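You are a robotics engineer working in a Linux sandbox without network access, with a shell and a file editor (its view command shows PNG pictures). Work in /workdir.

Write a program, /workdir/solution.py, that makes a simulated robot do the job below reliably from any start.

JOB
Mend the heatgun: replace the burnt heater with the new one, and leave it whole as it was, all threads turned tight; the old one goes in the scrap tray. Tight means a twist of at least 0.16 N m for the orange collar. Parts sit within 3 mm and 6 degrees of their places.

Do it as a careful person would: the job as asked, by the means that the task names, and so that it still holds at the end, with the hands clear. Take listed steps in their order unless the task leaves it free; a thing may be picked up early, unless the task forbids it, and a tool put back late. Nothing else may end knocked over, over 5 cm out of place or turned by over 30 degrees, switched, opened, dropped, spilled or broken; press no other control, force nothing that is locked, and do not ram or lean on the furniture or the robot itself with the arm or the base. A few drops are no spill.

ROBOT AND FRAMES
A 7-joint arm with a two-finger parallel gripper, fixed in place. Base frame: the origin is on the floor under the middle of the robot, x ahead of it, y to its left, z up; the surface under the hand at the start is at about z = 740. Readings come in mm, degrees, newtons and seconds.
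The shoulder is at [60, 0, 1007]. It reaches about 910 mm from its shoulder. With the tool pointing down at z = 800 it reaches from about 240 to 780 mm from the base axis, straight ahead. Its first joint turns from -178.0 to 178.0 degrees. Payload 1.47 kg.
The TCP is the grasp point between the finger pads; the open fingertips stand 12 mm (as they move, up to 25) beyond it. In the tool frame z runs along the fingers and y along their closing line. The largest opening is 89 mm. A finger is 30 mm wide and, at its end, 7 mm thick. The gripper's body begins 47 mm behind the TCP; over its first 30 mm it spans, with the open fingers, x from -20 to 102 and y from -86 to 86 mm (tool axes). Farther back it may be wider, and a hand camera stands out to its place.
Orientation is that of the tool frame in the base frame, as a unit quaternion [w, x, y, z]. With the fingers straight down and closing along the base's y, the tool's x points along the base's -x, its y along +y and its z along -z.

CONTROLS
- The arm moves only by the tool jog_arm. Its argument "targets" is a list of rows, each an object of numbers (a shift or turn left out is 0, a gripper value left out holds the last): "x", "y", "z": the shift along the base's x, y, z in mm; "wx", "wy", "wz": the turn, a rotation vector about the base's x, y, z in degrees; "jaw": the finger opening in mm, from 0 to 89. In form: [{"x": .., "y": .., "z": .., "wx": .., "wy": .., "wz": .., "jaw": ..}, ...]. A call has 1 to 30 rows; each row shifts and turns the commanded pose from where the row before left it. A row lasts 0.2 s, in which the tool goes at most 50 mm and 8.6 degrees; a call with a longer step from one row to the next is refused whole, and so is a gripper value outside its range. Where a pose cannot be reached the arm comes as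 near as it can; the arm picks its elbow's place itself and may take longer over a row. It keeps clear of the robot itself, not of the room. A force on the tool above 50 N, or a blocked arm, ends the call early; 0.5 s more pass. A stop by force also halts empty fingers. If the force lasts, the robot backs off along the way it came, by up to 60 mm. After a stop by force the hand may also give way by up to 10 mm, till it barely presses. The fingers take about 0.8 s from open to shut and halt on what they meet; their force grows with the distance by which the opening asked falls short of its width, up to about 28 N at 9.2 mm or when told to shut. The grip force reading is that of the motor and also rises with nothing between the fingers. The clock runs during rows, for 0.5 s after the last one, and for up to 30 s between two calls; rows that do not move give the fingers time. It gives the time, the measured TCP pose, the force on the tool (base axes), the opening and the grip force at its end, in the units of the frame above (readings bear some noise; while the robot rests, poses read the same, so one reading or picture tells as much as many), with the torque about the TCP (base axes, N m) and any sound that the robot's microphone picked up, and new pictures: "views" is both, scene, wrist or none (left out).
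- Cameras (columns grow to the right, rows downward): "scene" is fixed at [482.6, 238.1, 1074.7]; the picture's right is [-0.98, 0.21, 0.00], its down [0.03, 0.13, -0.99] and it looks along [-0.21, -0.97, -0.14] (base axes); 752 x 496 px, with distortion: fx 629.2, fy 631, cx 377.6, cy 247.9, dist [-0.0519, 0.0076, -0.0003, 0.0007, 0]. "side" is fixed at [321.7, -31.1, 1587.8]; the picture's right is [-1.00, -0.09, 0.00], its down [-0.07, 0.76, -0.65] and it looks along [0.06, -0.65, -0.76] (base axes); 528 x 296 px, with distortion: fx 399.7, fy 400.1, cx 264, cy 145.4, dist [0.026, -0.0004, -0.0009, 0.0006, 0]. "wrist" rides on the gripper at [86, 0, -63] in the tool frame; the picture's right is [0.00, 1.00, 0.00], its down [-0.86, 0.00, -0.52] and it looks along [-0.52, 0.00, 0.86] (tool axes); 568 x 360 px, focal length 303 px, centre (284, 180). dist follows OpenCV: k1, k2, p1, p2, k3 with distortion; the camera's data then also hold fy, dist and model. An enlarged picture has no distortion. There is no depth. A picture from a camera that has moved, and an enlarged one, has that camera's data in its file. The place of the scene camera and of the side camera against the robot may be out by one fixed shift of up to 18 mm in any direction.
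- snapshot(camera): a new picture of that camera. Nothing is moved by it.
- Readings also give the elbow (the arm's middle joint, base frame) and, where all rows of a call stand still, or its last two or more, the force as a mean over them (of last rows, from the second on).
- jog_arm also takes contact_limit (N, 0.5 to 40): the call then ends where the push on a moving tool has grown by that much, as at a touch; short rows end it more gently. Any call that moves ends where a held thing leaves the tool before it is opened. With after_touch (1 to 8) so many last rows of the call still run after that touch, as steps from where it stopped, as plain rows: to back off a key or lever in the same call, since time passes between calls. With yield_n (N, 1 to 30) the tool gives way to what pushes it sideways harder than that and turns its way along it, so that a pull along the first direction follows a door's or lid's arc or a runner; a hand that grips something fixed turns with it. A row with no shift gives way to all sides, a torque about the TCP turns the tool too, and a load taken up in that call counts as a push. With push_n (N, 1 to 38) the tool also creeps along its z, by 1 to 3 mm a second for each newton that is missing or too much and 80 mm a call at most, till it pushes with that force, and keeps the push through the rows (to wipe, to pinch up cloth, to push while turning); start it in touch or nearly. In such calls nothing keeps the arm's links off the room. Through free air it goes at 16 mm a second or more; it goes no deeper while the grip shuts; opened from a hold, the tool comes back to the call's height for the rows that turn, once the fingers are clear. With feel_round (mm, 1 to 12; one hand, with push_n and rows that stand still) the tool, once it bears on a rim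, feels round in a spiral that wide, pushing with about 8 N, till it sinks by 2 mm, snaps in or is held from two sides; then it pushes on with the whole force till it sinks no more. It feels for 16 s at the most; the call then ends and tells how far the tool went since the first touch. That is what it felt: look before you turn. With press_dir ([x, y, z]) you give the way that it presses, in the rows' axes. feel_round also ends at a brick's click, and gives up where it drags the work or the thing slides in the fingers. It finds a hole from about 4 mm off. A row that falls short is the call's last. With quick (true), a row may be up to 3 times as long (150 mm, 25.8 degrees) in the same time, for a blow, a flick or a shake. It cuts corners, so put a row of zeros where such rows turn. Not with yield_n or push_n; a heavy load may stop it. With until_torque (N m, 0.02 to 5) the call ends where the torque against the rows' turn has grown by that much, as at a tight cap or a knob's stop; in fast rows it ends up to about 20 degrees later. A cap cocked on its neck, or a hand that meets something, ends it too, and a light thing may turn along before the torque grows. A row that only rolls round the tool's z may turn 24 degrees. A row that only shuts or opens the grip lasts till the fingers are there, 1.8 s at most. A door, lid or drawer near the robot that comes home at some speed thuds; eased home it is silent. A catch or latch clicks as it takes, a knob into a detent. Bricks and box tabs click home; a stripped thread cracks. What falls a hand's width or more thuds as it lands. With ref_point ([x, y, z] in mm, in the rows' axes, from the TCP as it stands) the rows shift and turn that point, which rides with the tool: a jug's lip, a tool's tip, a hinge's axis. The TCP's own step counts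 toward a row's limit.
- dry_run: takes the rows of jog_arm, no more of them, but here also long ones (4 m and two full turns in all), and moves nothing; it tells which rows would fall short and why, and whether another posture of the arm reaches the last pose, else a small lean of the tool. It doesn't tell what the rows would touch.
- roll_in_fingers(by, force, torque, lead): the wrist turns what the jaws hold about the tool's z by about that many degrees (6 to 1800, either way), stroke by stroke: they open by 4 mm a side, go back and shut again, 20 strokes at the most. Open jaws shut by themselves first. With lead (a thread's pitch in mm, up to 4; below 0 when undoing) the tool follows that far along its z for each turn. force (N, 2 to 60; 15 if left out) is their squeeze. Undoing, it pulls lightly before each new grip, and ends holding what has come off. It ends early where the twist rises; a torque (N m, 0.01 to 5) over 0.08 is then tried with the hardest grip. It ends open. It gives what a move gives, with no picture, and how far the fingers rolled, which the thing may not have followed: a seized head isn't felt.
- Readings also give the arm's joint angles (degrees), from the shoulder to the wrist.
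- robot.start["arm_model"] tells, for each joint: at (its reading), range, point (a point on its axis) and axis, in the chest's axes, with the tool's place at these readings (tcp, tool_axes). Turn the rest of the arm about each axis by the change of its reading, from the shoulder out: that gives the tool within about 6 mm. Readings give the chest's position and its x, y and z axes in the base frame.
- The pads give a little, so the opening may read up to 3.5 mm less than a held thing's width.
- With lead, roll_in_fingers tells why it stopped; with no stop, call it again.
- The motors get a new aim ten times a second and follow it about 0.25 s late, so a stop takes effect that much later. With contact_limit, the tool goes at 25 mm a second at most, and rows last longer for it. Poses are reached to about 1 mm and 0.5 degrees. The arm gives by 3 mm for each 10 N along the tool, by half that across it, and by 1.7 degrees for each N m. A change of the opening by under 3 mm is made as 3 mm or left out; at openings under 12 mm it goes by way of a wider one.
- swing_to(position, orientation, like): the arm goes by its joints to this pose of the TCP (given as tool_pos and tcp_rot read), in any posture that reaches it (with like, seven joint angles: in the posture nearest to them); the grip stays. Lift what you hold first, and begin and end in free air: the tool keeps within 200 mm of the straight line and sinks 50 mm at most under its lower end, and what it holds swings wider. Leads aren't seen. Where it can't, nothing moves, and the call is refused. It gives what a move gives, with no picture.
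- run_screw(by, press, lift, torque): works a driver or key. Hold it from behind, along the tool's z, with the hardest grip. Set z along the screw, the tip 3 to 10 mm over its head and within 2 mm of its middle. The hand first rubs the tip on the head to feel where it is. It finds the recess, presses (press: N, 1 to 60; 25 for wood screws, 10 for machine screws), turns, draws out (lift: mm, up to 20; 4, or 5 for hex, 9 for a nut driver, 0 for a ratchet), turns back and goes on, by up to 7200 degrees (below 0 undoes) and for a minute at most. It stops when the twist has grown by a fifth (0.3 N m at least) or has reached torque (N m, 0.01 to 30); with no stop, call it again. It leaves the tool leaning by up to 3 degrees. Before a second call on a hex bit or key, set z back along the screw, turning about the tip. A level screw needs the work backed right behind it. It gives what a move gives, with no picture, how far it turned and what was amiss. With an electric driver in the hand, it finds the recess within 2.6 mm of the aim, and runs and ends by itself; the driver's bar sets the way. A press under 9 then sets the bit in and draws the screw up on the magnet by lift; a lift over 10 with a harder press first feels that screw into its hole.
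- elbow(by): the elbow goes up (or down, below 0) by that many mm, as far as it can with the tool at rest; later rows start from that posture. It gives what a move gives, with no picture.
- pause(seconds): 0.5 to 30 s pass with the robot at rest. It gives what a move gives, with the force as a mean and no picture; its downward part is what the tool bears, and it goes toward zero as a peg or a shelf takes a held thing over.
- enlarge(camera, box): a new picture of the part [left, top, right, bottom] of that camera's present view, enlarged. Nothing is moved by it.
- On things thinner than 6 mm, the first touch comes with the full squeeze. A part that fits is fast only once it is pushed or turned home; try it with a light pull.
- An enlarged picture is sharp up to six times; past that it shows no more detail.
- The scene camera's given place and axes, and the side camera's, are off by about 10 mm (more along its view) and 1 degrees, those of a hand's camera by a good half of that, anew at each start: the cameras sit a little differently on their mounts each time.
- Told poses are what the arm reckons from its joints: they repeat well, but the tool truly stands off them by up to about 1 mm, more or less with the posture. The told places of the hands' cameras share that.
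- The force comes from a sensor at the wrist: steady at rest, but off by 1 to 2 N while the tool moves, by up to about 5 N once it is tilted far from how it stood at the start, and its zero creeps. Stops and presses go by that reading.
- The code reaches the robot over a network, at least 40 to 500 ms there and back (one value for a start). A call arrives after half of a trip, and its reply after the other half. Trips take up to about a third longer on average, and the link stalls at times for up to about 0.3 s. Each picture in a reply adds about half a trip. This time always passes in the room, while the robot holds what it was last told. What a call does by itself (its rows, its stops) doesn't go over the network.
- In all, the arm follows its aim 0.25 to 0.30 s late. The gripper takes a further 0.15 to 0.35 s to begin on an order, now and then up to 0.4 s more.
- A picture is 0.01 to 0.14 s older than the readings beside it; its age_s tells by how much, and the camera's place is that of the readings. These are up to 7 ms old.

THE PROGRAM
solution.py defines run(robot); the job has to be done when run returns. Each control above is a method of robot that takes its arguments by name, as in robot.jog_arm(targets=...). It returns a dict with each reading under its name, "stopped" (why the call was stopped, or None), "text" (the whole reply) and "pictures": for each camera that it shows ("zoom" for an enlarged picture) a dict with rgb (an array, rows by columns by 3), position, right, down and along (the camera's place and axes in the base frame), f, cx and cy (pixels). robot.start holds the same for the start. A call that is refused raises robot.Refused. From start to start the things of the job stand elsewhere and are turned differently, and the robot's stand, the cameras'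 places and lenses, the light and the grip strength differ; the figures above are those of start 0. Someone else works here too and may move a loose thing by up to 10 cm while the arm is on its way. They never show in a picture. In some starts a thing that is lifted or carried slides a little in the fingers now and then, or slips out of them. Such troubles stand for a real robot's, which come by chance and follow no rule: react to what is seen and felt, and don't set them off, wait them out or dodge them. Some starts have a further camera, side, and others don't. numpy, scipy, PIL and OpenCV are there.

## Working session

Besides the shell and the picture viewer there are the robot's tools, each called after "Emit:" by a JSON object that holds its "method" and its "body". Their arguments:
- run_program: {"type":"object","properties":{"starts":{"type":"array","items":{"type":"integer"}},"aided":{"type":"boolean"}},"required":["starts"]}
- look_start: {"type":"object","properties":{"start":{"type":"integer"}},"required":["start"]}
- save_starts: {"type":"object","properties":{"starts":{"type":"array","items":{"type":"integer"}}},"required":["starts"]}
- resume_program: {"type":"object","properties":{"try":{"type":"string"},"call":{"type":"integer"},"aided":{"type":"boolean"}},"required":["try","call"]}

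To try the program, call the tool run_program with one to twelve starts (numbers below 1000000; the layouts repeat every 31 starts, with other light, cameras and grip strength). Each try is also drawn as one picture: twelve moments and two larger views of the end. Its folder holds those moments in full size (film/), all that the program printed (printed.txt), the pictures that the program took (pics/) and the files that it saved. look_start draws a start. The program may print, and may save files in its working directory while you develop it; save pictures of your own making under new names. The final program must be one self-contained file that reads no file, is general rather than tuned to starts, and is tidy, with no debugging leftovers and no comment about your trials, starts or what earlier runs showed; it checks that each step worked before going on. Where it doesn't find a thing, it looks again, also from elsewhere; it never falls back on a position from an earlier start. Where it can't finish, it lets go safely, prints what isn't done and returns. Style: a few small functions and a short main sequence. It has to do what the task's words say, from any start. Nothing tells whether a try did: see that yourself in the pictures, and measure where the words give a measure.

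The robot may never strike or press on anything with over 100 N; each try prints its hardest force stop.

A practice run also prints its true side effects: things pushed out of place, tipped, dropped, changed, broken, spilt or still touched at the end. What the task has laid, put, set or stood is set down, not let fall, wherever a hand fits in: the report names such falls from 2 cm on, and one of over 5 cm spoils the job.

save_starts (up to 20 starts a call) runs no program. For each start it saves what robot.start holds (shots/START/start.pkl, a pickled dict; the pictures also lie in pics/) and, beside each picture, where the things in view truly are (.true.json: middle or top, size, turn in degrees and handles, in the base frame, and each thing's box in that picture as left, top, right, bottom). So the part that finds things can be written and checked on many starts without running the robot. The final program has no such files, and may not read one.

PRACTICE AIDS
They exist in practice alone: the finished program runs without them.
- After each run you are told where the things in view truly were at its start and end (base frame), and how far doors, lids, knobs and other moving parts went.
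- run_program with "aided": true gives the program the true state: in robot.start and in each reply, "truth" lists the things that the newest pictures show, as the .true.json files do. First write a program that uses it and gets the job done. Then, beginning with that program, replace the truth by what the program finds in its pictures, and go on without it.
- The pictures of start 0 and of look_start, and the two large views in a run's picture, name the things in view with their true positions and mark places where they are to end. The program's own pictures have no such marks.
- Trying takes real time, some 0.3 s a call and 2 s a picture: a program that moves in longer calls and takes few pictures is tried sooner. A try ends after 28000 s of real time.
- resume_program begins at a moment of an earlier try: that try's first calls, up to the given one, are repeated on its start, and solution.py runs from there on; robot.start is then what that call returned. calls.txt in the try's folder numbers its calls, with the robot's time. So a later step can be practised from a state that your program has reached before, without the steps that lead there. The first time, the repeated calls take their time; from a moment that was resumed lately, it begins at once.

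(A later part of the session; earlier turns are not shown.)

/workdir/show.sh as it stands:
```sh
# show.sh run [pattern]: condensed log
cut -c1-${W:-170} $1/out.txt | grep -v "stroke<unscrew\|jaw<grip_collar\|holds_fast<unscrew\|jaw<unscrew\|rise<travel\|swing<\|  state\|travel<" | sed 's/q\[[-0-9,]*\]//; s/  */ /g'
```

Emit:
{"method": "resume_program", "body": {"try": "017_start4", "call": 284}}

```text
start 4: the program ran to its end; ended at 540 s after 3 calls; force stops 0; side effects: none; picture: runs/021_start4/film.png
truly, at the start (base frame, mm): steel barrel middle [678.0, -140.0, 878.0], turned -90.0 degrees; heater middle [769.0, -403.0, 753.0], turned 46.0 degrees; orange collar middle [678.0, -140.0, 829.0], turned -90.0 degrees; gun scrap top [553.0, -369.0, 744.0], turned -104.0 degrees
truly, at the end (base frame, mm): brown sleeve middle [675.0, -140.0, 859.0], turned -90.0 degrees; blue spacer middle [675.0, -140.0, 890.0], turned -92.0 degrees; steel barrel middle [618.0, 51.0, 790.0], turned -73.0 degrees; heater middle [677.0, -140.0, 856.0], turned 145.0 degrees; orange collar middle [619.0, 50.0, 749.0], turned -63.0 degrees; burnt heater middle [543.0, -371.0, 757.0], turned -110.0 degrees; gun scrap top [554.0, -369.0, 744.0], turned -104.0 degrees; leaflet middle [946.0, -43.0, 873.0], turned -107.0 degrees; scrap tray middle [554.0, -369.0, 755.0], turned -104.0 degrees
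536.1 [675.5, -140.4, 885.4] [1.2, -0.1, 0.9] 30.4 stopped in row 10: it sank and bears again, or is held from two sides; the commanded pose is now the measured one ['the tool went since the first touch: [-5.0, 0.0, -0.1]', 'stopped in row 10: it sank and bears again, or is held from two sides; the commanded pose is now the measured one']
time_s: 536.1
tool_pos: [675.5, -140.4, 885.4]
tcp_rot: [0.008, 0.989, -0.111, 0.098]
wrist_force: [1.2, -0.1, 0.9]
mean force: [-0.53, -0.13, 5.34]
ft_torque: [0.05, 0.19, -0.01]
grip_width: 30.4
finger_force: 16.7
joint angles: [-5.5, 27.8, -8.8, 96.9, 6.4, 44.4, -4.3]
elbow: [240.9, -25.0, 1241.8]
joints allow a turn about the tool's z of: [200.0, -200.0]
the tool went since the first touch: [-5.0, 0.0, -0.1]
chest position: [-0.0, -0.1, 1006.9]
chest axes: [[1.0, 0.0, 0.0], [0.0, 1.0, 0.0], [0.0, 0.0, 1.0]]
stopped in row 10: it sank and bears again, or is held from two sides; the commanded pose is now the measured one
538.1 [675.5, -140.4, 885.4] [1.0, -0.3, 0.1] 54.0 None []
540.0 [675.5, -140.9, 935.3] [0.9, -0.4, 0.1] 54.0 None []
```

```bash
cd /workdir; for s in 2 3 4 5; do echo == $s; grep "  state" runs/017_start$s/out.txt | tail -4 | python3 -c "
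import sys,ast
for l in sys.stdin:
    d=ast.literal_eval(l[l.index('{'):]); print(l.split()[1],{k:d.get(k) for k in ('heater','brown sleeve','blue spacer','steel barrel')})"; done; sh show.sh runs/017_start5 | sed -n '/#232 /,/#280 /p' | grep -v "fit0" | cut -c1-100
```

```text
== 2
239 {'heater': ([40.0, 628.0, 856.0], 0), 'brown sleeve': ([-67.0, 431.0, 765.0], 0), 'blue spacer': ([-67.0, 431.0, 795.0], 0), 'steel barrel': ([-103.0, 533.0, 790.0], 0)}
260 {'heater': ([40.0, 628.0, 856.0], 1), 'brown sleeve': ([91.0, 440.0, 756.0], 90), 'blue spacer': ([41.0, 629.0, 887.0], 1), 'steel barrel': ([-103.0, 533.0, 790.0], 0)}
287 {'heater': ([40.0, 628.0, 856.0], 0), 'brown sleeve': ([91.0, 440.0, 756.0], 90), 'blue spacer': ([41.0, 628.0, 887.0], 0), 'steel barrel': ([40.0, 628.0, 878.0], 0)}
348 {'heater': ([40.0, 628.0, 856.0], 0), 'brown sleeve': ([91.0, 440.0, 756.0], 90), 'blue spacer': ([41.0, 628.0, 887.0], 0), 'steel barrel': ([40.0, 628.0, 878.0], 0)}
== 3
269 {'heater': ([507.0, 450.0, 856.0], 3), 'brown sleeve': ([220.0, 454.0, 765.0], 0), 'blue spacer': ([219.0, 454.0, 795.0], 0), 'steel barrel': ([314.0, 502.0, 790.0], 0)}
304 {'heater': ([508.0, 451.0, 856.0], 0), 'brown sleeve': ([507.0, 450.0, 859.0], 0), 'blue spacer': ([508.0, 450.0, 890.0], 0), 'steel barrel': ([314.0, 502.0, 790.0], 0)}
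334 {'heater': ([507.0, 450.0, 856.0], 2), 'brown sleeve': ([508.0, 451.0, 859.0], 2), 'blue spacer': ([507.0, 450.0, 890.0], 2), 'steel barrel': ([508.0, 451.0, 878.0], 0)}
406 {'heater': ([507.0, 450.0, 856.0], 2), 'brown sleeve': ([508.0, 451.0, 859.0], 2), 'blue spacer': ([507.0, 450.0, 890.0], 2), 'steel barrel': ([508.0, 451.0, 878.0], 0)}
== 4
262 {'heater': ([678.0, -140.0, 856.0], 1), 'brown sleeve': ([518.0, 83.0, 765.0], 0), 'blue spacer': ([518.0, 83.0, 795.0], 0), 'steel barrel': ([618.0, 51.0, 790.0], 0)}
294 {'heater': ([678.0, -140.0, 856.0], 0), 'brown sleeve': ([678.0, -140.0, 859.0], 0), 'blue spacer': ([678.0, -141.0, 890.0], 0), 'steel barrel': ([618.0, 51.0, 790.0], 0)}
320 {'heater': ([678.0, -140.0, 856.0], 0), 'brown sleeve': ([677.0, -140.0, 859.0], 0), 'blue spacer': ([677.0, -141.0, 890.0], 0), 'steel barrel': ([677.0, -140.0, 878.0], 0)}
381 {'heater': ([678.0, -140.0, 856.0], 0), 'brown sleeve': ([677.0, -140.0, 859.0], 0), 'blue spacer': ([677.0, -141.0, 890.0], 0), 'steel barrel': ([677.0, -140.0, 878.0], 0)}
== 5
253 {'heater': ([90.0, 627.0, 856.0], 1), 'brown sleeve': ([11.0, 508.0, 765.0], 0), 'blue spacer': ([11.0, 508.0, 795.0], 0), 'steel barrel': ([-89.0, 543.0, 790.0], 0)}
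278 {'heater': ([90.0, 629.0, 856.0], 1), 'brown sleeve': ([90.0, 630.0, 860.0], 1), 'blue spacer': ([90.0, 630.0, 890.0], 1), 'steel barrel': ([-89.0, 543.0, 790.0], 0)}
365 {'heater': ([90.0, 629.0, 856.0], 2), 'brown sleeve': ([91.0, 628.0, 860.0], 2), 'blue spacer': ([90.0, 629.0, 890.0], 2), 'steel barrel': ([91.0, 628.0, 878.0], 0)}
426 {'heater': ([90.0, 629.0, 856.0], 2), 'brown sleeve': ([91.0, 628.0, 860.0], 2), 'blue spacer': ([90.0, 629.0, 890.0], 2), 'steel barrel': ([91.0, 628.0, 878.0], 0)}
```

```bash
cd /workdir && cat mk.sh && wc -l src/*.py ex/*.py && cat src/a_arm.py src/b_see.py
```

```text
cd /workdir; cat src/[a-e]_*.py $1 > solution.py; python3 -m py_compile solution.py
  184 src/a_arm.py
  190 src/b_see.py
  257 src/c_bench.py
  225 src/d_handle.py
  206 src/e_steps.py
   11 ex/brk.py
   52 ex/d1.py
   17 ex/e1.py
   21 ex/e2.py
   25 ex/e3.py
   28 ex/e4.py
   34 ex/e5.py
   34 ex/e6.py
   21 ex/e7.py
   31 ex/e8.py
   10 ex/fr.py
   65 ex/h.py
   64 ex/lib.py
 1475 total
"""Mend the heatgun: swap its burnt heater for the new one and screw it together again.

Lengths are in mm, angles in degrees, all in the base frame. A part is a solid of
revolution, and its pose is the middle of its foot and the direction of its axis.
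"""
from collections import namedtuple

import cv2
import numpy as np
from scipy.optimize import least_squares, minimize
from scipy.spatial.transform import Rotation

UP = np.array([0.0, 0.0, 1.0])
FLAT = np.eye(3)[:2]
TABLE = 740.0
SOCKET = TABLE + 88     # face of the gun's socket
FLANGE = SOCKET + 34    # height of the TCP when the fingertips bear on a seated heater's flange
HIGH = TABLE + 275      # height at which the hand travels
TOP, SIDE = 10, 68      # lean of the hand when it works from above and from the side
MAST = 108              # bearing beyond which the robot's own mast is in the arm's way
FIRM = 0.3              # N m: the twist that the collar is given, well over the 0.16 asked
TRAY_RIM = TABLE + 30
# the gun's plate, clamps and handle: from, to (along the handle), half width, height
GUN_BLOCKS = [(-52, 150, 45, 5), (-42, 0, 10, 32), (98, 122, 27, 32), (0, 150, 18, 68)]
CAMERA = np.array([86.0, 0.0, -63.0])
CAMERA_AXES = np.array([[0, 1, 0], [-0.856, 0, -0.517], [-0.517, 0, 0.856]]).T


class Trouble(Exception):
    """A step did not work out."""


class Dropped(Trouble):
    """The held part has left the fingers."""


# ---------------------------------------------------------------- geometry

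def spin(vector):
    return Rotation.from_rotvec(vector, degrees=True).as_matrix()


def unit(vector):
    return vector / np.linalg.norm(vector)


def level(heading):
    return spin(heading * UP)[:, 0]


def heading_of(vector):
    return np.degrees(np.arctan2(vector[1], vector[0]))


def wrap(angle):
    return (angle + 180) % 360 - 180


def at(point, z):
    return np.array([point[0], point[1], z])


def aim(heading, lean=0.0):
    """Tool axes with the fingers leaning toward a heading and the camera on that side."""
    return spin(heading * UP) @ spin([0, -lean, 0]) @ np.diag([1.0, -1.0, -1.0])


def fingertip(opening):
    """How far the fingers end beyond the TCP; they swing on parallel links."""
    return np.sqrt(55 ** 2 - (opening / 2 - 9) ** 2) - 30


# ---------------------------------------------------------------- the arm

class Arm:
    """The robot's controls, with the commanded pose (p, R) kept track of."""

    def __init__(self, robot):
        self.robot = robot
        self.shoulder = np.add(robot.start["chest position"], robot.start["arm_model"]["point"][1])
        self.read(robot.start)
        self.p, self.R = self.tcp, self.axes

    def read(self, reply):
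        w, x, y, z = reply["tcp_rot"]
        self.tcp, self.axes = np.array(reply["tool_pos"]), Rotation.from_quat([x, y, z, w]).as_matrix()
        self.force, self.torque = np.array(reply["wrist_force"]), np.array(reply["ft_torque"])
        self.width, self.stopped, self.heard = reply["grip_width"], reply["stopped"], reply.get("heard")
        if self.stopped:
            self.p, self.R = self.tcp, self.axes
            if "left the tool" in self.stopped:
                raise Dropped("the part slipped out of the fingers")
        return not self.stopped

    def bearing(self, point):
        return heading_of(point - self.shoulder)

    def radius(self, point):
        return np.linalg.norm((point - self.shoulder)[:2])

    def polar(self, bearing, radius, z):
        return at(self.shoulder + radius * level(bearing), z)

    def reaches(self, p, R):
        """Whether the wrist can stand there, given the lengths of the links, clear of the mast."""
        wrist = p - 247 * R[:, 2]
        along = (wrist - self.shoulder) @ R[:, 2]
        across = np.linalg.norm(np.cross(wrist - self.shoulder, R[:, 2]))
        return np.hypot(along, across - 76) < 640 and self.radius(wrist) > 300 and self.bearing(wrist) < MAST

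    def follow(self, poses, jaw=None, **guards):
        """Jog through the poses, one row each; False if the arm was stopped."""
        rows = []
        for p, R in poses:
            shift = np.round(p - self.p, 1)
            turn = np.round(Rotation.from_matrix(R @ self.R.T).as_rotvec(degrees=True), 1)
            self.p, self.R = self.p + shift, spin(turn) @ self.R
            rows.append(dict(zip(("x", "y", "z", "wx", "wy", "wz"), [*shift.tolist(), *turn.tolist()])))
        if jaw is not None:
            rows[0]["jaw"] = float(jaw)
        return all(self.read(self.robot.jog_arm(targets=rows[i:i + 30], **guards))
                   for i in range(0, len(rows), 30))

    def move(self, p, R=None, step=25, **options):
        """Go straight to a pose; False if the arm was stopped."""
        turn = np.zeros(3) if R is None else Rotation.from_matrix(R @ self.R.T).as_rotvec(degrees=True)
        count = int(max(np.linalg.norm(p - self.p) / step, np.linalg.norm(turn) / 7)) + 1
        shares = np.arange(1, count + 1) / count
        return self.follow([(self.p + s * (p - self.p), spin(s * turn) @ self.R) for s in shares], **options)

    def go(self, p, R=None, **options):
        """Go straight to a pose through free air."""
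        if not self.move(p, R, **options) or np.linalg.norm(self.tcp - p) > 8:
            self.p, self.R = self.tcp, self.axes
            raise Trouble("the arm did not get where it was sent")

    def settle(self, p):
        """Take out what the joints' friction leaves of the way to a point close by."""
        for _ in range(3):
            if np.linalg.norm(p - self.tcp) > 0.5:
                self.move(self.p + 0.8 * (p - self.tcp))

    def jaw(self, opening):
        self.read(self.robot.jog_arm(targets=[{"jaw": float(opening)}, {}, {}]))
        return self.width

    def above(self, p, R):
        """The point at travelling height from which a pose is approached."""
        top = at(p, max(p[2], HIGH))
        while self.radius(top) > 500 and not self.reaches(top, R):
            top = top - 10 * level(self.bearing(top))
        return top

    def rise(self):
        """Back out of the work and up to travelling height."""
        if self.p[2] < HIGH - 5:
            lift = self.p + min(70, HIGH - self.p[2]) * unit(UP - self.R[:, 2] * (self.R[2, 2] > -0.97))
            self.go(lift, step=15)
            self.go(self.above(lift, self.R))

    def swing(self, p, R):
        """Go by the joints through free air, into the arm's plain elbow-up posture."""
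        x, y, z, w = Rotation.from_matrix(R).as_quat().tolist()
        base = self.bearing(p - 247 * R[:, 2])
        lean = np.degrees(np.arctan2(R[2, 0], -R[2, 2]))
        like = [base, 20, 0, 100, 0, 70 - 1.7 * lean, wrap(base - heading_of(R[:, 1]) - 90)]
        try:
            reply = self.robot.swing_to(position=p.tolist(), orientation=[w, x, y, z], like=[float(q) for q in like])
        except self.robot.Refused:
            return self.go(p, R)
        if not self.read(reply):
            raise Trouble("the arm was stopped on its way")
        self.p, self.R = p, R

    def travel(self, p, R):
        """Go to a pose by way of the travelling height; a hand that keeps its attitude goes straight."""
        self.rise()
        top = self.above(p, R)
        if R[2, 2] < -0.97 and self.R[2, 2] < -0.97 and R[:, 1] @ self.R[:, 1] > 0.3:
            self.go(top, R)
        else:
            self.swing(top, R)
        if np.linalg.norm(top - p) > 1:
            self.go(p)


# ---------------------------------------------------------------- pictures and models

Pose = namedtuple("Pose", "foot axis")
# bands: (from, to, radius, colour) along the axis; the search goes by the colour of the first.
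# grip, width, jaw: the height at which it is taken from above, its width there, and the opening asked.
# lying: the height of its foot when it lies on its side, and by how much its axis then dips.
Part = namedtuple("Part", "name bands grip width jaw lying")
NEW = Part("new heater", [(0, 10, 8.5, "brass"), (10, 16, 15.5, "white"), (16, 62.5, 10.2, "coil"),
                          (62.5, 75, 3.7, "white")], 50, 22, 0, (17, 6))
OLD = NEW._replace(name="burnt heater", bands=NEW.bands[:1] + [(*band[:3], "black") for band in NEW.bands[1:]])
STACK = Part("sleeve with the spacer", [(50, 61, 15.5, "blue"), (0, 50, 15.5, "brown")], 51, 31, 26, None)
COLLAR = Part("collar", [(0, 19, 28.5, "orange")], None, 57, 0, None)
BARREL = Part("barrel with the collar", COLLAR.bands + [(19, 77, 18.8, "any"), (92, 100, 11, "any")], 65, 38, 0, None)
LIFTED = {BARREL.name: BARREL._replace(bands=[(-9, 10, 28.5, "orange"), (10, 77, 18.8, "any"), BARREL.bands[2]])}

# hue, half its range and least saturation
HUES = {"orange": (-33, 20, 0.45), "red": (0, 13, 0.4), "teal": (172, 18, 0.3), "blue": (130, 25, 0.14),
        "brass": (-75, 15, 0.75), "brown": (-66, 15, 0.55), "wood": (-65, 18, 0.2)}
RING = np.column_stack([f(np.radians(np.arange(0, 360, 10))) for f in (np.cos, np.sin)])


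def logs(rgb):
    return np.log(cv2.GaussianBlur(rgb.astype(np.float32), (0, 0), 0.8) + 4)


def wood_colour(rgb):
    """The bench's colour, against which all other colours are judged."""
    light = logs(rgb)
    red, blue = light[..., 0] - light[..., 1], light[..., 2] - light[..., 1]
    wood = (red > 0) & (red < 0.45) & (blue < -0.2) & (blue > -0.8) & (light[..., 1] > 3.8)
    return np.median(light[wood], axis=0)


def ramp(value, width):
    return np.clip(0.5 + value / width, 0, 1)


def sample(image, pixels):
    return cv2.remap(image, pixels[None].astype(np.float32), None, cv2.INTER_LINEAR,
                     borderMode=cv2.BORDER_REPLICATE)[0]


class View:
    """One picture of the hand camera. `mount` is the shift and turn by which its told place is off."""

    def __init__(self, picture, wood, mount):
        self.picture, self.f, self.centre = picture, picture["f"], np.array([picture["cx"], picture["cy"]])
        self.remount(mount)
        light = logs(picture["rgb"]) - wood
        red, blue = light[..., 0] - light[..., 1] + 0.15, light[..., 2] - light[..., 1] - 0.32
        self.hue, self.sat, self.light = np.degrees(np.arctan2(blue, red)), np.hypot(red, blue), light[..., 1]
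        self.tone = np.dstack([red, blue, 0.4 * self.light])

    def remount(self, mount):
        told = np.column_stack([self.picture[name] for name in ("right", "down", "along")])
        self.eye, self.axes = self.picture["position"] + told @ mount[:3], told @ spin(mount[3:])

    def pixels(self, points):
        local = (points - self.eye) @ self.axes
        return self.centre + self.f * local[..., :2] / np.maximum(local[..., 2:], 1)

    def points(self, pixels, z):
        """Where the rays through these pixels meet the level z."""
        flat = (pixels - self.centre) / self.f
        rays = flat @ self.axes[:, :2].T + self.axes[:, 2]
        return self.eye + rays * (z - self.eye[2]) / np.minimum(rays[..., 2:], -0.05)

    def scale(self, point):
        return self.f / ((point - self.eye) @ self.axes[:, 2])

    def colour(self, name):
        """How much each pixel has this colour, from 0 to 1."""
        if name == "any":
            return np.ones_like(self.light)
        if name == "black":
            return ramp(-1.4 - self.light, 0.4)
        lit = ramp(self.light + (1.0 if name in ("white", "coil") else 1.7), 0.3)
        if name in ("white", "coil"):
            return ramp(0.24 - self.sat, 0.12) * lit
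        hue, spread, least = HUES[name]
        return ramp(spread - abs(wrap(self.hue - hue)), 6) * ramp(self.sat - least, 0.1) * lit

    def blobs(self, name):
        """The largest patches of a colour, each as its pixels."""
        mask = cv2.morphologyEx((self.colour(name) > 0.5).astype(np.uint8), cv2.MORPH_OPEN, np.ones((3, 3)))
        labels = cv2.connectedComponents(mask)[1]
        return [np.argwhere(labels == label)[:, ::-1].astype(np.float32)
                for label in np.argsort(-np.bincount(labels.ravel())[1:])[:5] + 1]


def rims(band, pose):
    """Points on the two rims of a band."""
    across = unit(np.cross(pose.axis, [0.48, 0.6, 0.64]))
    ring = band[2] * RING @ np.array([across, np.cross(pose.axis, across)])
    return np.vstack([pose.foot + height * pose.axis + ring for height in band[:2]])


def outline(view, part, pose):
    """The visible edges of each band: its colour, the pixels, their outward normals and their spacing."""
    eye = (view.eye - pose.foot) @ pose.axis
    nearer, edges = [], []
    for band in sorted(part.bands, key=lambda band: max(band[0] - eye, eye - band[1])):
        hull = cv2.convexHull(view.pixels(rims(band, pose)).astype(np.float32))[:, 0]
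        sides = np.roll(hull, -1, axis=0) - hull
        lengths = np.hypot(*sides.T) + 1e-6
        normals, ends = sides[:, ::-1] * [1, -1] / lengths[:, None], np.cumsum(lengths)
        along = np.interp(np.linspace(0.005, 0.995, 100) * ends[-1], np.r_[0, ends], np.arange(len(hull) + 1))
        side = along.astype(int)
        pixels = hull[side] + (along - side)[:, None] * sides[side]
        seen = np.ones(len(pixels), bool)
        for other_normals, offsets in nearer:
            seen &= (pixels @ other_normals.T - offsets).max(axis=1) > 0
        nearer.append((normals, (normals * hull).sum(axis=1)))
        if seen.any():
            edges.append((band[3], pixels[seen], normals[side][seen], ends[-1] / 100))
    return edges


def matcher(view, part, point, reach):
    """A function that scores a pose from 0 to 1: right colour inside, an edge within `reach` of the outline."""
    scale = view.scale(point)
    gap = max(1.0, reach * scale)
    tone = cv2.GaussianBlur(view.tone, (0, 0), gap / 2)
    colours = {band[3]: view.colour(band[3]) for band in part.bands}
    if "coil" in colours:
        colours["coil"] = cv2.dilate(colours["coil"], np.ones((int(scale) * 2 + 1,) * 2))
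    colours = {name: cv2.GaussianBlur(image, (0, 0), gap / 2) for name, image in colours.items()}

    def score(pose):
        total = extent = 1e-6
        for colour, pixels, normals, spacing in outline(view, part, pose):
            change = sample(tone, pixels - gap * normals) - sample(tone, pixels + gap * normals)
            change = np.linalg.norm(change, axis=1)
            inside = sample(colours[colour], pixels - (gap + 0.5 * scale) * normals)
            total += spacing * np.sum(inside * change / (change + 0.2))
            extent += spacing * len(pixels)
        return total / extent
    return score


def length(part):
    return max(band[1] for band in part.bands)


def middle(part, pose):
    return pose.foot + length(part) / 2 * pose.axis


def fit(view, part, pose, shifts, turns=()):
    """Shift and turn a pose along the given directions till it matches the picture; gives it and its score."""
    pivot, free = middle(part, pose), np.eye(len(shifts) + len(turns))

    def moved(x):
        turn = spin(x[len(shifts):] @ np.reshape(turns, (-1, 3)))
        return Pose(pivot + x[:len(shifts)] @ np.array(shifts) + turn @ (pose.foot - pivot), turn @ pose.axis)

    def cost(x):
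        return (x @ x) * 2e-4 - score(moved(x))

    score = matcher(view, part, pivot, 3)
    best = min((a * free[0] + b * free[1] for a in range(-9, 10, 3) for b in range(-9, 10, 3)), key=cost)
    for reach in (2.5, 1.0, 0.4):
        score = matcher(view, part, pivot, reach)
        simplex = best + 1.5 * reach * np.vstack([0 * free[0], free])
        best = minimize(cost, best, method="Nelder-Mead",
                        options=dict(initial_simplex=simplex, xatol=0.1 * reach, fatol=1e-3)).x
    return moved(best), matcher(view, part, pivot, 1.0)(moved(best))


def resting_pose(view, part):
    """The pose, standing or lying on the bench, in which the part best matches the picture, and its score."""
    rests = [(0, UP)]
    if part.lying:
        height, dip = part.lying
        rests += [(height, spin(heading * UP) @ spin([0, dip, 0])[:, 0]) for heading in range(0, 360, 10)]
    mark, poses = np.mean(part.bands[0][:2]), []
    for blob in view.blobs(part.bands[0][3])[:3]:
        pixel = np.array(cv2.minEnclosingCircle(blob)[0])
        poses += [Pose(view.points(pixel, TABLE + height + mark * axis[2]) - mark * axis, axis)
                  for height, axis in rests]
    if not poses:
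        return None, 0
    pose = max(poses, key=matcher(view, part, poses[0].foot, 3))
    return fit(view, part, pose, FLAT, [] if standing(pose) else [UP])


def standing(pose):
    return pose.axis[2] > 0.7
```

```bash
cd /workdir && cat src/c_bench.py src/d_handle.py
```

```text
# ---------------------------------------------------------------- the bench as it is known

CELL, CELLS = 3.0, 400   # the map of the bench, centred on the gun
MATCH = 0.27             # least score of a part that counts as seen


class Job:
    """The arm, its camera, and what has been learnt about the bench."""

    def __init__(self, robot):
        self.robot, self.arm = robot, Arm(robot)
        self.lens = {key: robot.start["pictures"]["wrist"][key] for key in ("f", "cx", "cy")}
        self.wood, self.mount, self.sightings = None, np.zeros(6), []
        self.gun = self.handle = self.tray = self.board = self.bare = None
        self.places = {}               # name of a part on the bench: the part and its pose
        self.held = self.hold = None   # the part in the fingers, and its pose in the tool's axes

    def look(self, point=None, reach=60):
        """The hand camera's whole view, or an enlarged one that reaches so far round a point."""
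        if point is None:
            picture = self.robot.snapshot(camera="wrist")["pictures"]["wrist"]
        else:
            x, y, depth = CAMERA_AXES.T @ (self.arm.axes.T @ (point - self.arm.tcp) - CAMERA) - self.mount[:3]
            centre, scale = np.array([self.lens["cx"], self.lens["cy"]]), self.lens["f"] / max(depth, 50)
            half = centre * np.clip(reach * scale / centre[1], 0.17, 1)
            pixel = np.clip(centre + scale * np.array([x, y]), half, 2 * centre - half)
            box = np.r_[pixel - half, pixel + half].astype(int).tolist()
            picture = self.robot.enlarge(camera="wrist", box=box)["pictures"]["zoom"]
        return View(picture, wood_colour(picture["rgb"]) if self.wood is None else self.wood, self.mount)

    def overlook(self, point, distance=400):
        """The whole view from high above a point of the bench."""
        arm = self.arm
        R = aim(min(arm.bearing(point), MAST - 5), np.clip(arm.radius(point) / 18 - 8, 14, 40))
        camera = at(point, TABLE) - distance * R @ CAMERA_AXES @ unit([0, -0.12, 1])
        p = camera - R @ CAMERA
        arm.travel(arm.polar(min(arm.bearing(p), MAST - 5), np.clip(arm.radius(p), 400, 740), max(p[2], HIGH)), R)
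        return self.look()

    def lookouts(self, first):
        """Views of the place where a thing is expected, and then of the whole bench."""
        yield self.overlook(first)
        bearing = self.arm.bearing(self.gun)
        for distance, radii in ((480, (620,)), (380, (760, 480))):
            for radius in radii:
                for turn in (0, -22, 22):
                    yield self.overlook(self.arm.polar(bearing + turn, radius, TABLE), distance)

    def cells(self, points):
        return (points[..., :2] - self.gun[:2]) @ spin(self.handle * UP)[:2, :2] / CELL + CELLS / 2

    def on_gun(self, along, across):
        """The point of the bench that lies so far along the gun's handle, and so far behind it."""
        offset = np.stack([along, across, 0 * along], axis=-1)
        return at(self.gun, TABLE) + offset @ spin(self.handle * UP).T

    def grid(self):
        steps = (np.arange(CELLS) - CELLS / 2) * CELL
        return self.on_gun(*np.meshgrid(steps, steps))

    def heights(self, without=None):
        """The height of all known things over the map of the bench."""
        heights = TABLE + self.board

        def stamp(points, top):
            mask = np.zeros(heights.shape, np.uint8)
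            cv2.fillConvexPoly(mask, cv2.convexHull(np.round(self.cells(points)).astype(np.int32)), 1)
            heights[mask > 0] = np.maximum(heights[mask > 0], top)

        for start, end, half, top in GUN_BLOCKS:
            stamp(self.on_gun(np.array([start, start, end, end]), np.array([-half, half, -half, half])), TABLE + top)
        stamp(self.gun[:2] + 30 * RING, SOCKET)
        if self.tray is not None:
            stamp(self.tray, TABLE + 4)
            for side in zip(self.tray, np.roll(self.tray, 1, axis=0)):
                stamp(np.array(side), TRAY_RIM)
        for part, pose in self.places.values():
            for band in part.bands * (part is not without):
                stamp(rims(band, pose), rims(band, pose)[:, 2].max())
        return heights


def find_gun(job):
    """Look along the bench for the orange collar; gives its middle."""
    arm = job.arm
    bearing = min(arm.bearing(arm.p), MAST - 8)
    arm.go(at(arm.p, HIGH + 135), jaw=89)
    arm.go(arm.polar(bearing, 450, HIGH + 135))
    for turn in (0, 30, -30, 60, -60):
        if bearing + turn < MAST:
            arm.swing(arm.polar(bearing + turn, 500, HIGH + 215), aim(bearing + turn, 33))
            view = job.look()
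            job.wood = wood_colour(view.picture["rgb"])
            for blob in view.blobs("orange")[:3]:
                point = view.points(np.array(cv2.minEnclosingCircle(blob)[0]), SOCKET)
                pose, score = fit(job.look(point, 70), COLLAR, Pose(point - 9 * UP, UP), FLAT)
                if score > MATCH and arm.radius(point) < 760:
                    return middle(COLLAR, pose)
    raise Trouble("the gun was not found")


def sight(job, part, seat):
    """Look at a part that sits on the gun at a known height; False if it is not seen there.

    All such views together tell both where the gun is and how the camera sits on the hand.
    """
    def misses(x):
        errors = [x[:3] / 20, x[3:6] / 2]
        for view, seen, height in job.sightings:
            view.remount(x[:6])
            error = (at(x[6:], height) - view.eye) @ view.axes - seen
            errors.append(error - 0.8 * unit(seen) * (error @ unit(seen)))   # distances are the least sure
        return np.concatenate(errors)

    pose = Pose(at(job.gun, seat), UP)
    centre = middle(part, pose)
    view = job.look(centre, 55)
    pose, score = fit(view, part, pose, [*view.axes.T[:2], 2 * unit(centre - view.eye)])
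    if score < MATCH:
        return False
    job.sightings.append((view, (middle(part, pose) - view.eye) @ view.axes, centre[2]))
    x = least_squares(misses, np.r_[job.mount, job.gun[:2]], loss="soft_l1", f_scale=0.5).x
    job.mount, job.gun = x[:6], at(x[6:], SOCKET)
    return np.percentile(abs(misses(x)), 80) < 1.2


def calibrate(job):
    """Sight the collar from all round."""
    arm, good = job.arm, []
    bearing, radius = arm.bearing(job.gun), arm.radius(job.gun)
    for short, height, turn, lean in ((60, 100, 0, 30), (110, 0, 95, TOP), (20, -50, 100, TOP), (-25, -50, 0, TOP),
                                      (20, -50, -100, TOP), (110, 0, -95, TOP), (90, -30, 0, TOP), (150, 0, 0, 35)):
        arm.go(arm.polar(bearing, radius - short, HIGH + height), aim(bearing + turn, lean))
        good.append(sight(job, COLLAR, SOCKET - 9))
    if sum(good) < 6:
        job.sightings = []
        raise Trouble("the views of the collar do not agree")


def seen_as(job, view, colours):
    """The cells of the map that show one of these colours."""
    mask = sum(view.colour(name) for name in colours)
    return cv2.remap(mask, view.pixels(job.grid()).astype(np.float32), None, cv2.INTER_LINEAR) > 0.5


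def survey(job):
    """Map the gun's handle, the leaflet's board behind it and the bare bench."""
    outward = level(job.arm.bearing(job.gun))
    views = [job.overlook(job.gun + offset * outward, 520) for offset in (110, -170)]
    teal = views[0].points(np.argwhere(views[0].colour("teal") > 0.5)[:, ::-1], TABLE + 55) - job.gun
    teal = teal[abs(np.hypot(*teal.T[:2]) - 85) < 35]
    if len(teal) < 100:
        raise Trouble("the gun's handle was not found")
    job.handle = heading_of(np.median(teal, axis=0))
    job.bare = np.any([seen_as(job, view, ["wood"]) for view in views], axis=0)
    low = np.any([seen_as(job, view, ["wood", "red", "orange"]) for view in views], axis=0)
    low[:CELLS // 2 + int(50 / CELL)] = True
    board = cv2.morphologyEx((~cv2.medianBlur(low.astype(np.uint8), 3).astype(bool)).astype(np.uint8),
                             cv2.MORPH_CLOSE, np.ones((3, 3)))
    board = cv2.morphologyEx(board, cv2.MORPH_OPEN, cv2.getStructuringElement(cv2.MORPH_ELLIPSE, (17, 17)))
    job.board = np.minimum(2.2 * CELL * np.cumsum(board, axis=0), 270)
    job.tray = tray_in(views[0]) if tray_in(views[1]) is None else tray_in(views[1])


def tray_in(view):
    """The corners of the scrap tray's rim, if the view shows all of it."""
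    for blob in view.blobs("red")[:2]:
        box = cv2.minAreaRect(view.points(blob, TRAY_RIM - 3)[:, :2].astype(np.float32))
        if np.allclose(sorted(box[1]), (110, 150), atol=16):
            return cv2.boxPoints(box)
    return None


def find_tray(job):
    first = job.on_gun(np.array(250), np.array(0)) if job.tray is None else at(job.tray.mean(axis=0), TABLE)
    for view in job.lookouts(first):
        job.tray = tray_in(view)
        if job.tray is not None:
            return at(job.tray.mean(axis=0), TABLE + 4)
    raise Trouble("the scrap tray was not found")


def spot(job, part, view):
    """The part's pose, if it rests on the bench within this view."""
    for blob in view.blobs(part.bands[0][3]):
        point = view.points(np.array(cv2.minEnclosingCircle(blob)[0]), TABLE + 25)
        cell = job.cells(point).astype(int)
        if cell.min() >= 0 and cell.max() < CELLS and job.board[cell[1], cell[0]] < 120:
            pose, score = resting_pose(job.look(point, 90), part)
            if score > MATCH:
                job.places[part.name] = part, pose
                return pose
    return None


def find(job, part):
    """Look for a part where it was last, and then elsewhere."""
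    known = job.places.pop(part.name, None)
    for view in job.lookouts(middle(*known) if known else job.on_gun(np.array(150), np.array(20))):
        pose = spot(job, part, view)
        if pose:
            return pose
    raise Trouble(f"the {part.name} was not found")


def free_spot(job, room, wish):
    """The bare, well reached point of the bench that is nearest to the wish and has this much room."""
    grid = job.grid()
    free = job.bare & (job.heights() < TABLE + 1)
    space = CELL * cv2.distanceTransform(cv2.medianBlur(free.astype(np.uint8), 3), cv2.DIST_L2, 3)
    x, y = (grid - job.arm.shoulder).transpose(2, 0, 1)[:2]
    reached = (abs(np.hypot(x, y) - 530) < 130) & (np.degrees(np.arctan2(y, x)) < MAST - 1)
    cost = np.linalg.norm(grid - at(wish, TABLE), axis=2) + 10 * np.maximum(room - space, 0) + 1e4 * ~reached
    row, column = np.unravel_index(cost.argmin(), cost.shape)
    if space[row, column] < 45:
        raise Trouble("there is no free place on the bench")
    return grid[row, column]


def hand_points(opening):
    """Points that fill the hand, in the tool's axes."""
    inner, tip = opening / 2, fingertip(opening)
    blocks = [(-38, 38, 0, 50, -200, -77), (-58, -38, 0, 15, -130, -85), (64, 104, 0, 20, -85, -45),
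              (-130, 50, 0, 70, -290, -215), (-20, 20, 0, inner + 42, -77, -47),
              (-15, 15, inner, inner + 7, tip - 22, tip), (-15, 15, inner, inner + 15, tip - 45, tip - 22),
              (-18, 18, inner, inner + 30, -47, tip - 45)]
    points = np.vstack([np.stack(np.meshgrid(*[np.linspace(a, b, int((b - a) / 9) + 2) for a, b in
                                               np.reshape(block, (3, 2))]), axis=-1).reshape(-1, 3)
                        for block in blocks])
    return np.vstack([points, points * [1, -1, 1]])


def approach(p, R):
    """The point from which the hand comes in to a pose near the bench."""
    return p + 70 * unit(UP - R[:, 2])


def choose(job, options, without=None):
    """The cheapest of the options (cost, p, R, opening, ...) that is in reach and clear of things, or None."""
    arm, heights = job.arm, job.heights(without)
    maps = [cv2.dilate(heights, np.ones((size, size))) for size in (3, 9)]
    best, lowest = None, np.inf
    for option in sorted(options, key=lambda option: option[0]):
        cost, p, R, opening = option[:4]
        near = approach(p, R)
        if cost >= lowest:
            break
        if abs(wrap(heading_of(R[:, 1]) + 90 - arm.bearing(p))) < 160 and arm.reaches(p, R) and arm.reaches(near, R):
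            path = np.vstack([np.linspace(p, near, 4), np.linspace(near, arm.above(near, R), 5)[1:]])
            points = (path[:, None] + hand_points(opening) @ R.T).reshape(-1, 3)
            column, row = np.clip(np.round(job.cells(points)).astype(int), 0, CELLS - 1).T
            clear, roomy = [(points[:, 2] - ground[row, column]).min() > 1 for ground in maps]
            if clear and cost + 3 * (not roomy) < lowest:
                best, lowest = option, cost + 3 * (not roomy)
    return best


# ---------------------------------------------------------------- taking and placing

def held_pose(job):
    return Pose(job.arm.tcp + job.arm.axes @ job.hold.foot, job.arm.axes @ job.hold.axis)


def set_hold(job, pose):
    arm = job.arm
    job.hold = Pose((pose.foot - arm.tcp) @ arm.axes, pose.axis @ arm.axes)


def close_on(job, part, pose, width):
    """Shut the fingers on a part; they must stop at its width."""
    arm = job.arm
    if abs(arm.jaw(part.jaw) - width + 1) > 3.5:
        arm.jaw(min(width + 18, 89))
        raise Trouble(f"the fingers did not close on the {part.name}")
    job.held = part
    job.places.pop(part.name, None)
    closing = arm.axes[:, 1]
    set_hold(job, Pose(pose.foot - closing * ((middle(part, pose) - arm.tcp) @ closing), pose.axis))


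def let_go(job, room=16):
    arm = job.arm
    job.places[job.held.name] = job.held, held_pose(job)
    job.held = None
    arm.jaw(min(arm.width + room, 89))


def check_hold(job):
    """See how the part sits in the fingers now, for it may have slid."""
    arm, pose = job.arm, held_pose(job)
    view = job.look(middle(job.held, pose), 50)
    x, y, z = arm.axes.T
    pose, score = fit(view, LIFTED.get(job.held.name, job.held), pose, [x, z, 0.3 * y], [y])
    if score > 0.7 * MATCH:
        set_hold(job, pose)


def tool_for(job, target, R):
    """The tool's pose, turned as little from R as may be, that brings the held part to the target pose."""
    axis = R @ job.hold.axis
    turn = np.cross(axis, target.axis)
    R = spin(np.degrees(np.arctan2(np.linalg.norm(turn), axis @ target.axis)) * unit(turn + 1e-9)) @ R
    return target.foot - R @ job.hold.foot, R


def lower(job, z, limit=4):
    """Lower the tool to the height z, and a little beyond, till it touches; gives how far above z it stopped."""
    arm = job.arm
    if arm.p[2] < z + 12 or arm.move(at(arm.p, z + 10), step=5, contact_limit=limit):
        arm.move(at(arm.p, z - 5), step=2, contact_limit=limit)
    return arm.tcp[2] - z


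def hover(job, part, foot):
    """Bring the open hand over a standing part."""
    arm = job.arm
    arm.travel(foot + (length(part) + 35) * UP, aim(arm.bearing(foot), TOP))
    arm.jaw(part.width + 30)


def take_upright(job, part, foot):
    """Come down on a standing part and grip it."""
    arm = job.arm
    arm.go(at(foot, arm.p[2]), jaw=part.width + 18)
    if not arm.move(foot + part.grip * UP, step=5, contact_limit=6):
        raise Trouble(f"the fingers met the {part.name} too early")
    arm.settle(foot + part.grip * UP)
    close_on(job, part, Pose(foot, UP), part.width)


def take_from_gun(job, part, seat):
    hover(job, part, at(job.gun, seat))
    if part is not BARREL and not sight(job, part, seat):
        raise Trouble(f"the {part.name} is not seen on the gun")
    take_upright(job, part, at(job.gun, seat))
    if part is not BARREL:
        sight(job, part, seat)


def take_from_bench(job, part, pose):
    hover(job, part, pose.foot)
    pose, score = fit(job.look(middle(part, pose), 55), part, pose, FLAT)
    if score < MATCH:
        raise Trouble(f"the {part.name} is not where it was")
    take_upright(job, part, pose.foot)


def carry_over(job, foot, clearance):
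    """Carry the held part upright to above a point; gives the tool's position for setting it there."""
    arm = job.arm
    p, R = tool_for(job, Pose(foot + clearance * UP, UP), aim(arm.bearing(foot), TOP))
    arm.travel(p, R)
    check_hold(job)
    p, R = tool_for(job, Pose(foot, UP), R)
    arm.go(p + clearance * UP, R)
    return p


SEARCH = [(0, 0), (1.2, 0), (-1.2, 0), (0, 1.2), (0, -1.2), (2.4, 0), (-2.4, 0), (1.5, 1.5), (-1.5, -1.5),
          (1.5, -1.5), (-1.5, 1.5), (0, 2.4), (0, -2.4), (3.6, 0), (-3.6, 0)]


def feel_down(job, p, slack):
    """Lower the held part till the tool is at p; where it is stopped short, try a little to each side."""
    arm, deepest = job.arm, np.inf
    frame = spin(arm.bearing(p) * UP)[:, :2]
    for _ in range(3):
        for offset in SEARCH:
            arm.settle(at(p + frame @ offset, arm.tcp[2]))
            short = lower(job, p[2], 3)
            if short < slack:
                return True
            arm.move(arm.p + 3 * UP)
            if short < deepest - 3:
                p, deepest = p + frame @ offset, short
                if any(offset):
                    break
        else:
            break
    return False


def lying_grasp(part, pose, heading, lean, lengthwise, raised):
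    """The tool's pose and opening for taking a lying part with the fingertips just clear of the bench."""
    R = aim(heading, lean)
    width = length(part) if lengthwise else part.width
    pad = np.array([[x, 0, fingertip(width) - z] for x in range(-15, 16, 3) for z in range(0, 30, 2)]) @ R.T
    tips = pad[pad[:, 2] < pad[:, 2].min() + 12].mean(axis=0)
    centre = middle(part, pose) + (0 if lengthwise else 5.5) * pose.axis
    return at(centre - tips, TABLE + 2.5 + raised - pad[:, 2].min()), R, min(width + 18, 89)


def take_lying(job, part, pose, grasps):
    """Take a lying part by the best of the grasps (cost, turn from its axis, lean); False if none is possible."""
    arm = job.arm

    def option(pose, cost, turn, lean, raised):
        lengthwise = 45 < abs(turn) < 135
        p, R, opening = lying_grasp(part, pose, heading_of(pose.axis) + turn, lean, lengthwise, raised)
        twist = abs(wrap(heading_of(pose.axis) + turn - arm.bearing(p)))
        return cost + raised / 2 + twist / 60, p, R, opening, lengthwise, (cost, turn, lean, raised)

    best = choose(job, [option(pose, *grasp, raised) for grasp in grasps for raised in (0, 4.5)], part)
    if best is None:
        return False
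    arm.travel(approach(*best[1:3]), best[2])
    arm.jaw(89)
    seen, score = fit(job.look(middle(part, pose), 60), part, pose, FLAT, [UP])
    if score < 0.8 * MATCH:
        raise Trouble(f"the {part.name} is not where it was")
    _, p, R, opening, lengthwise, _ = option(seen, *best[-1])
    arm.go(approach(p, R), R, jaw=opening)
    if not arm.move(p, step=4, contact_limit=5) and arm.tcp[2] > p[2] + 4:
        raise Trouble(f"the fingers met the {part.name} too early")
    skew = wrap(2 * (heading_of(seen.axis) - heading_of(R[:, 1]) + (0 if lengthwise else 90))) / 2
    axis = spin(-skew * UP) @ seen.axis
    close_on(job, part, Pose(middle(part, seen) - length(part) / 2 * axis, axis),
             length(part) if lengthwise else part.width)
    return True


def lay(job, options, slack):
    """Lay the held part down by the best of the options (cost, p, R, opening), till it touches."""
    arm = job.arm
    best = choose(job, options)
    if best is None:
        raise Trouble(f"there is no room to lay the {job.held.name} down")
    p, R = best[1:3]
    arm.travel(approach(p, R), R)
    arm.go(p + 22 * UP, step=10)
    if lower(job, p[2], 3) > slack:
        raise Trouble(f"something is in the way of the {job.held.name}")
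    let_go(job, 14)


ANY_GRASP = [(lean / 20 + abs(skew) / 4 + 2 * (turn % 180 > 0), turn + skew, lean)
             for turn in (0, 90, 180, -90) for skew in (0, -7, 7, -14, 14)[:3 if turn % 180 else 5]
             for lean in range(0, 56, 5)]


def upend(job, part):
    """Get a lying part into the side grip that holds it foot down; it is laid out anew first if need be."""
    arm = job.arm
    for _ in range(4):
        pose = find(job, part)
        if take_lying(job, part, pose, [(0, 0, SIDE - 90 - part.lying[1])]):
            return
        if not take_lying(job, part, pose, ANY_GRASP):
            raise Trouble(f"the {part.name} cannot be reached")
        pose, p, R = held_pose(job), arm.p, arm.R
        centre = free_spot(job, 85, arm.polar(arm.bearing(job.gun), 440, TABLE))
        options = []
        for off in range(-90, 91, 15):
            turn = spin((arm.bearing(centre) + off - heading_of(pose.axis)) * UP)
            options.append((abs(off) / 30, at(centre + turn @ (p - middle(part, pose)), p[2]), turn @ R, arm.width + 14))
        lay(job, options, 8)
    raise Trouble(f"the {part.name} could not be turned upright")


def press(job, force):
    """Push down, giving way sideways, till the push is that hard or something snaps home."""
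    arm = job.arm
    rest, bottom = arm.force, arm.tcp[2] - 12
    for _ in range(30):
        push = arm.force - rest
        if push[2] > force or arm.tcp[2] < bottom or not arm.move(arm.p + at(0.3 * push, -2)):
            break
        if "snap" in str(arm.heard):
            break
    arm.move(arm.tcp, step=4)


def holds_fast(job, pull=3.5):
    """Try a light pull on what the fingers hold, and come back."""
    arm = job.arm
    start, height = arm.p, arm.tcp[2]
    arm.move(start + pull * UP, step=2)
    fast = arm.tcp[2] - height < pull / 2
    arm.move(start, step=2)
    return fast
```

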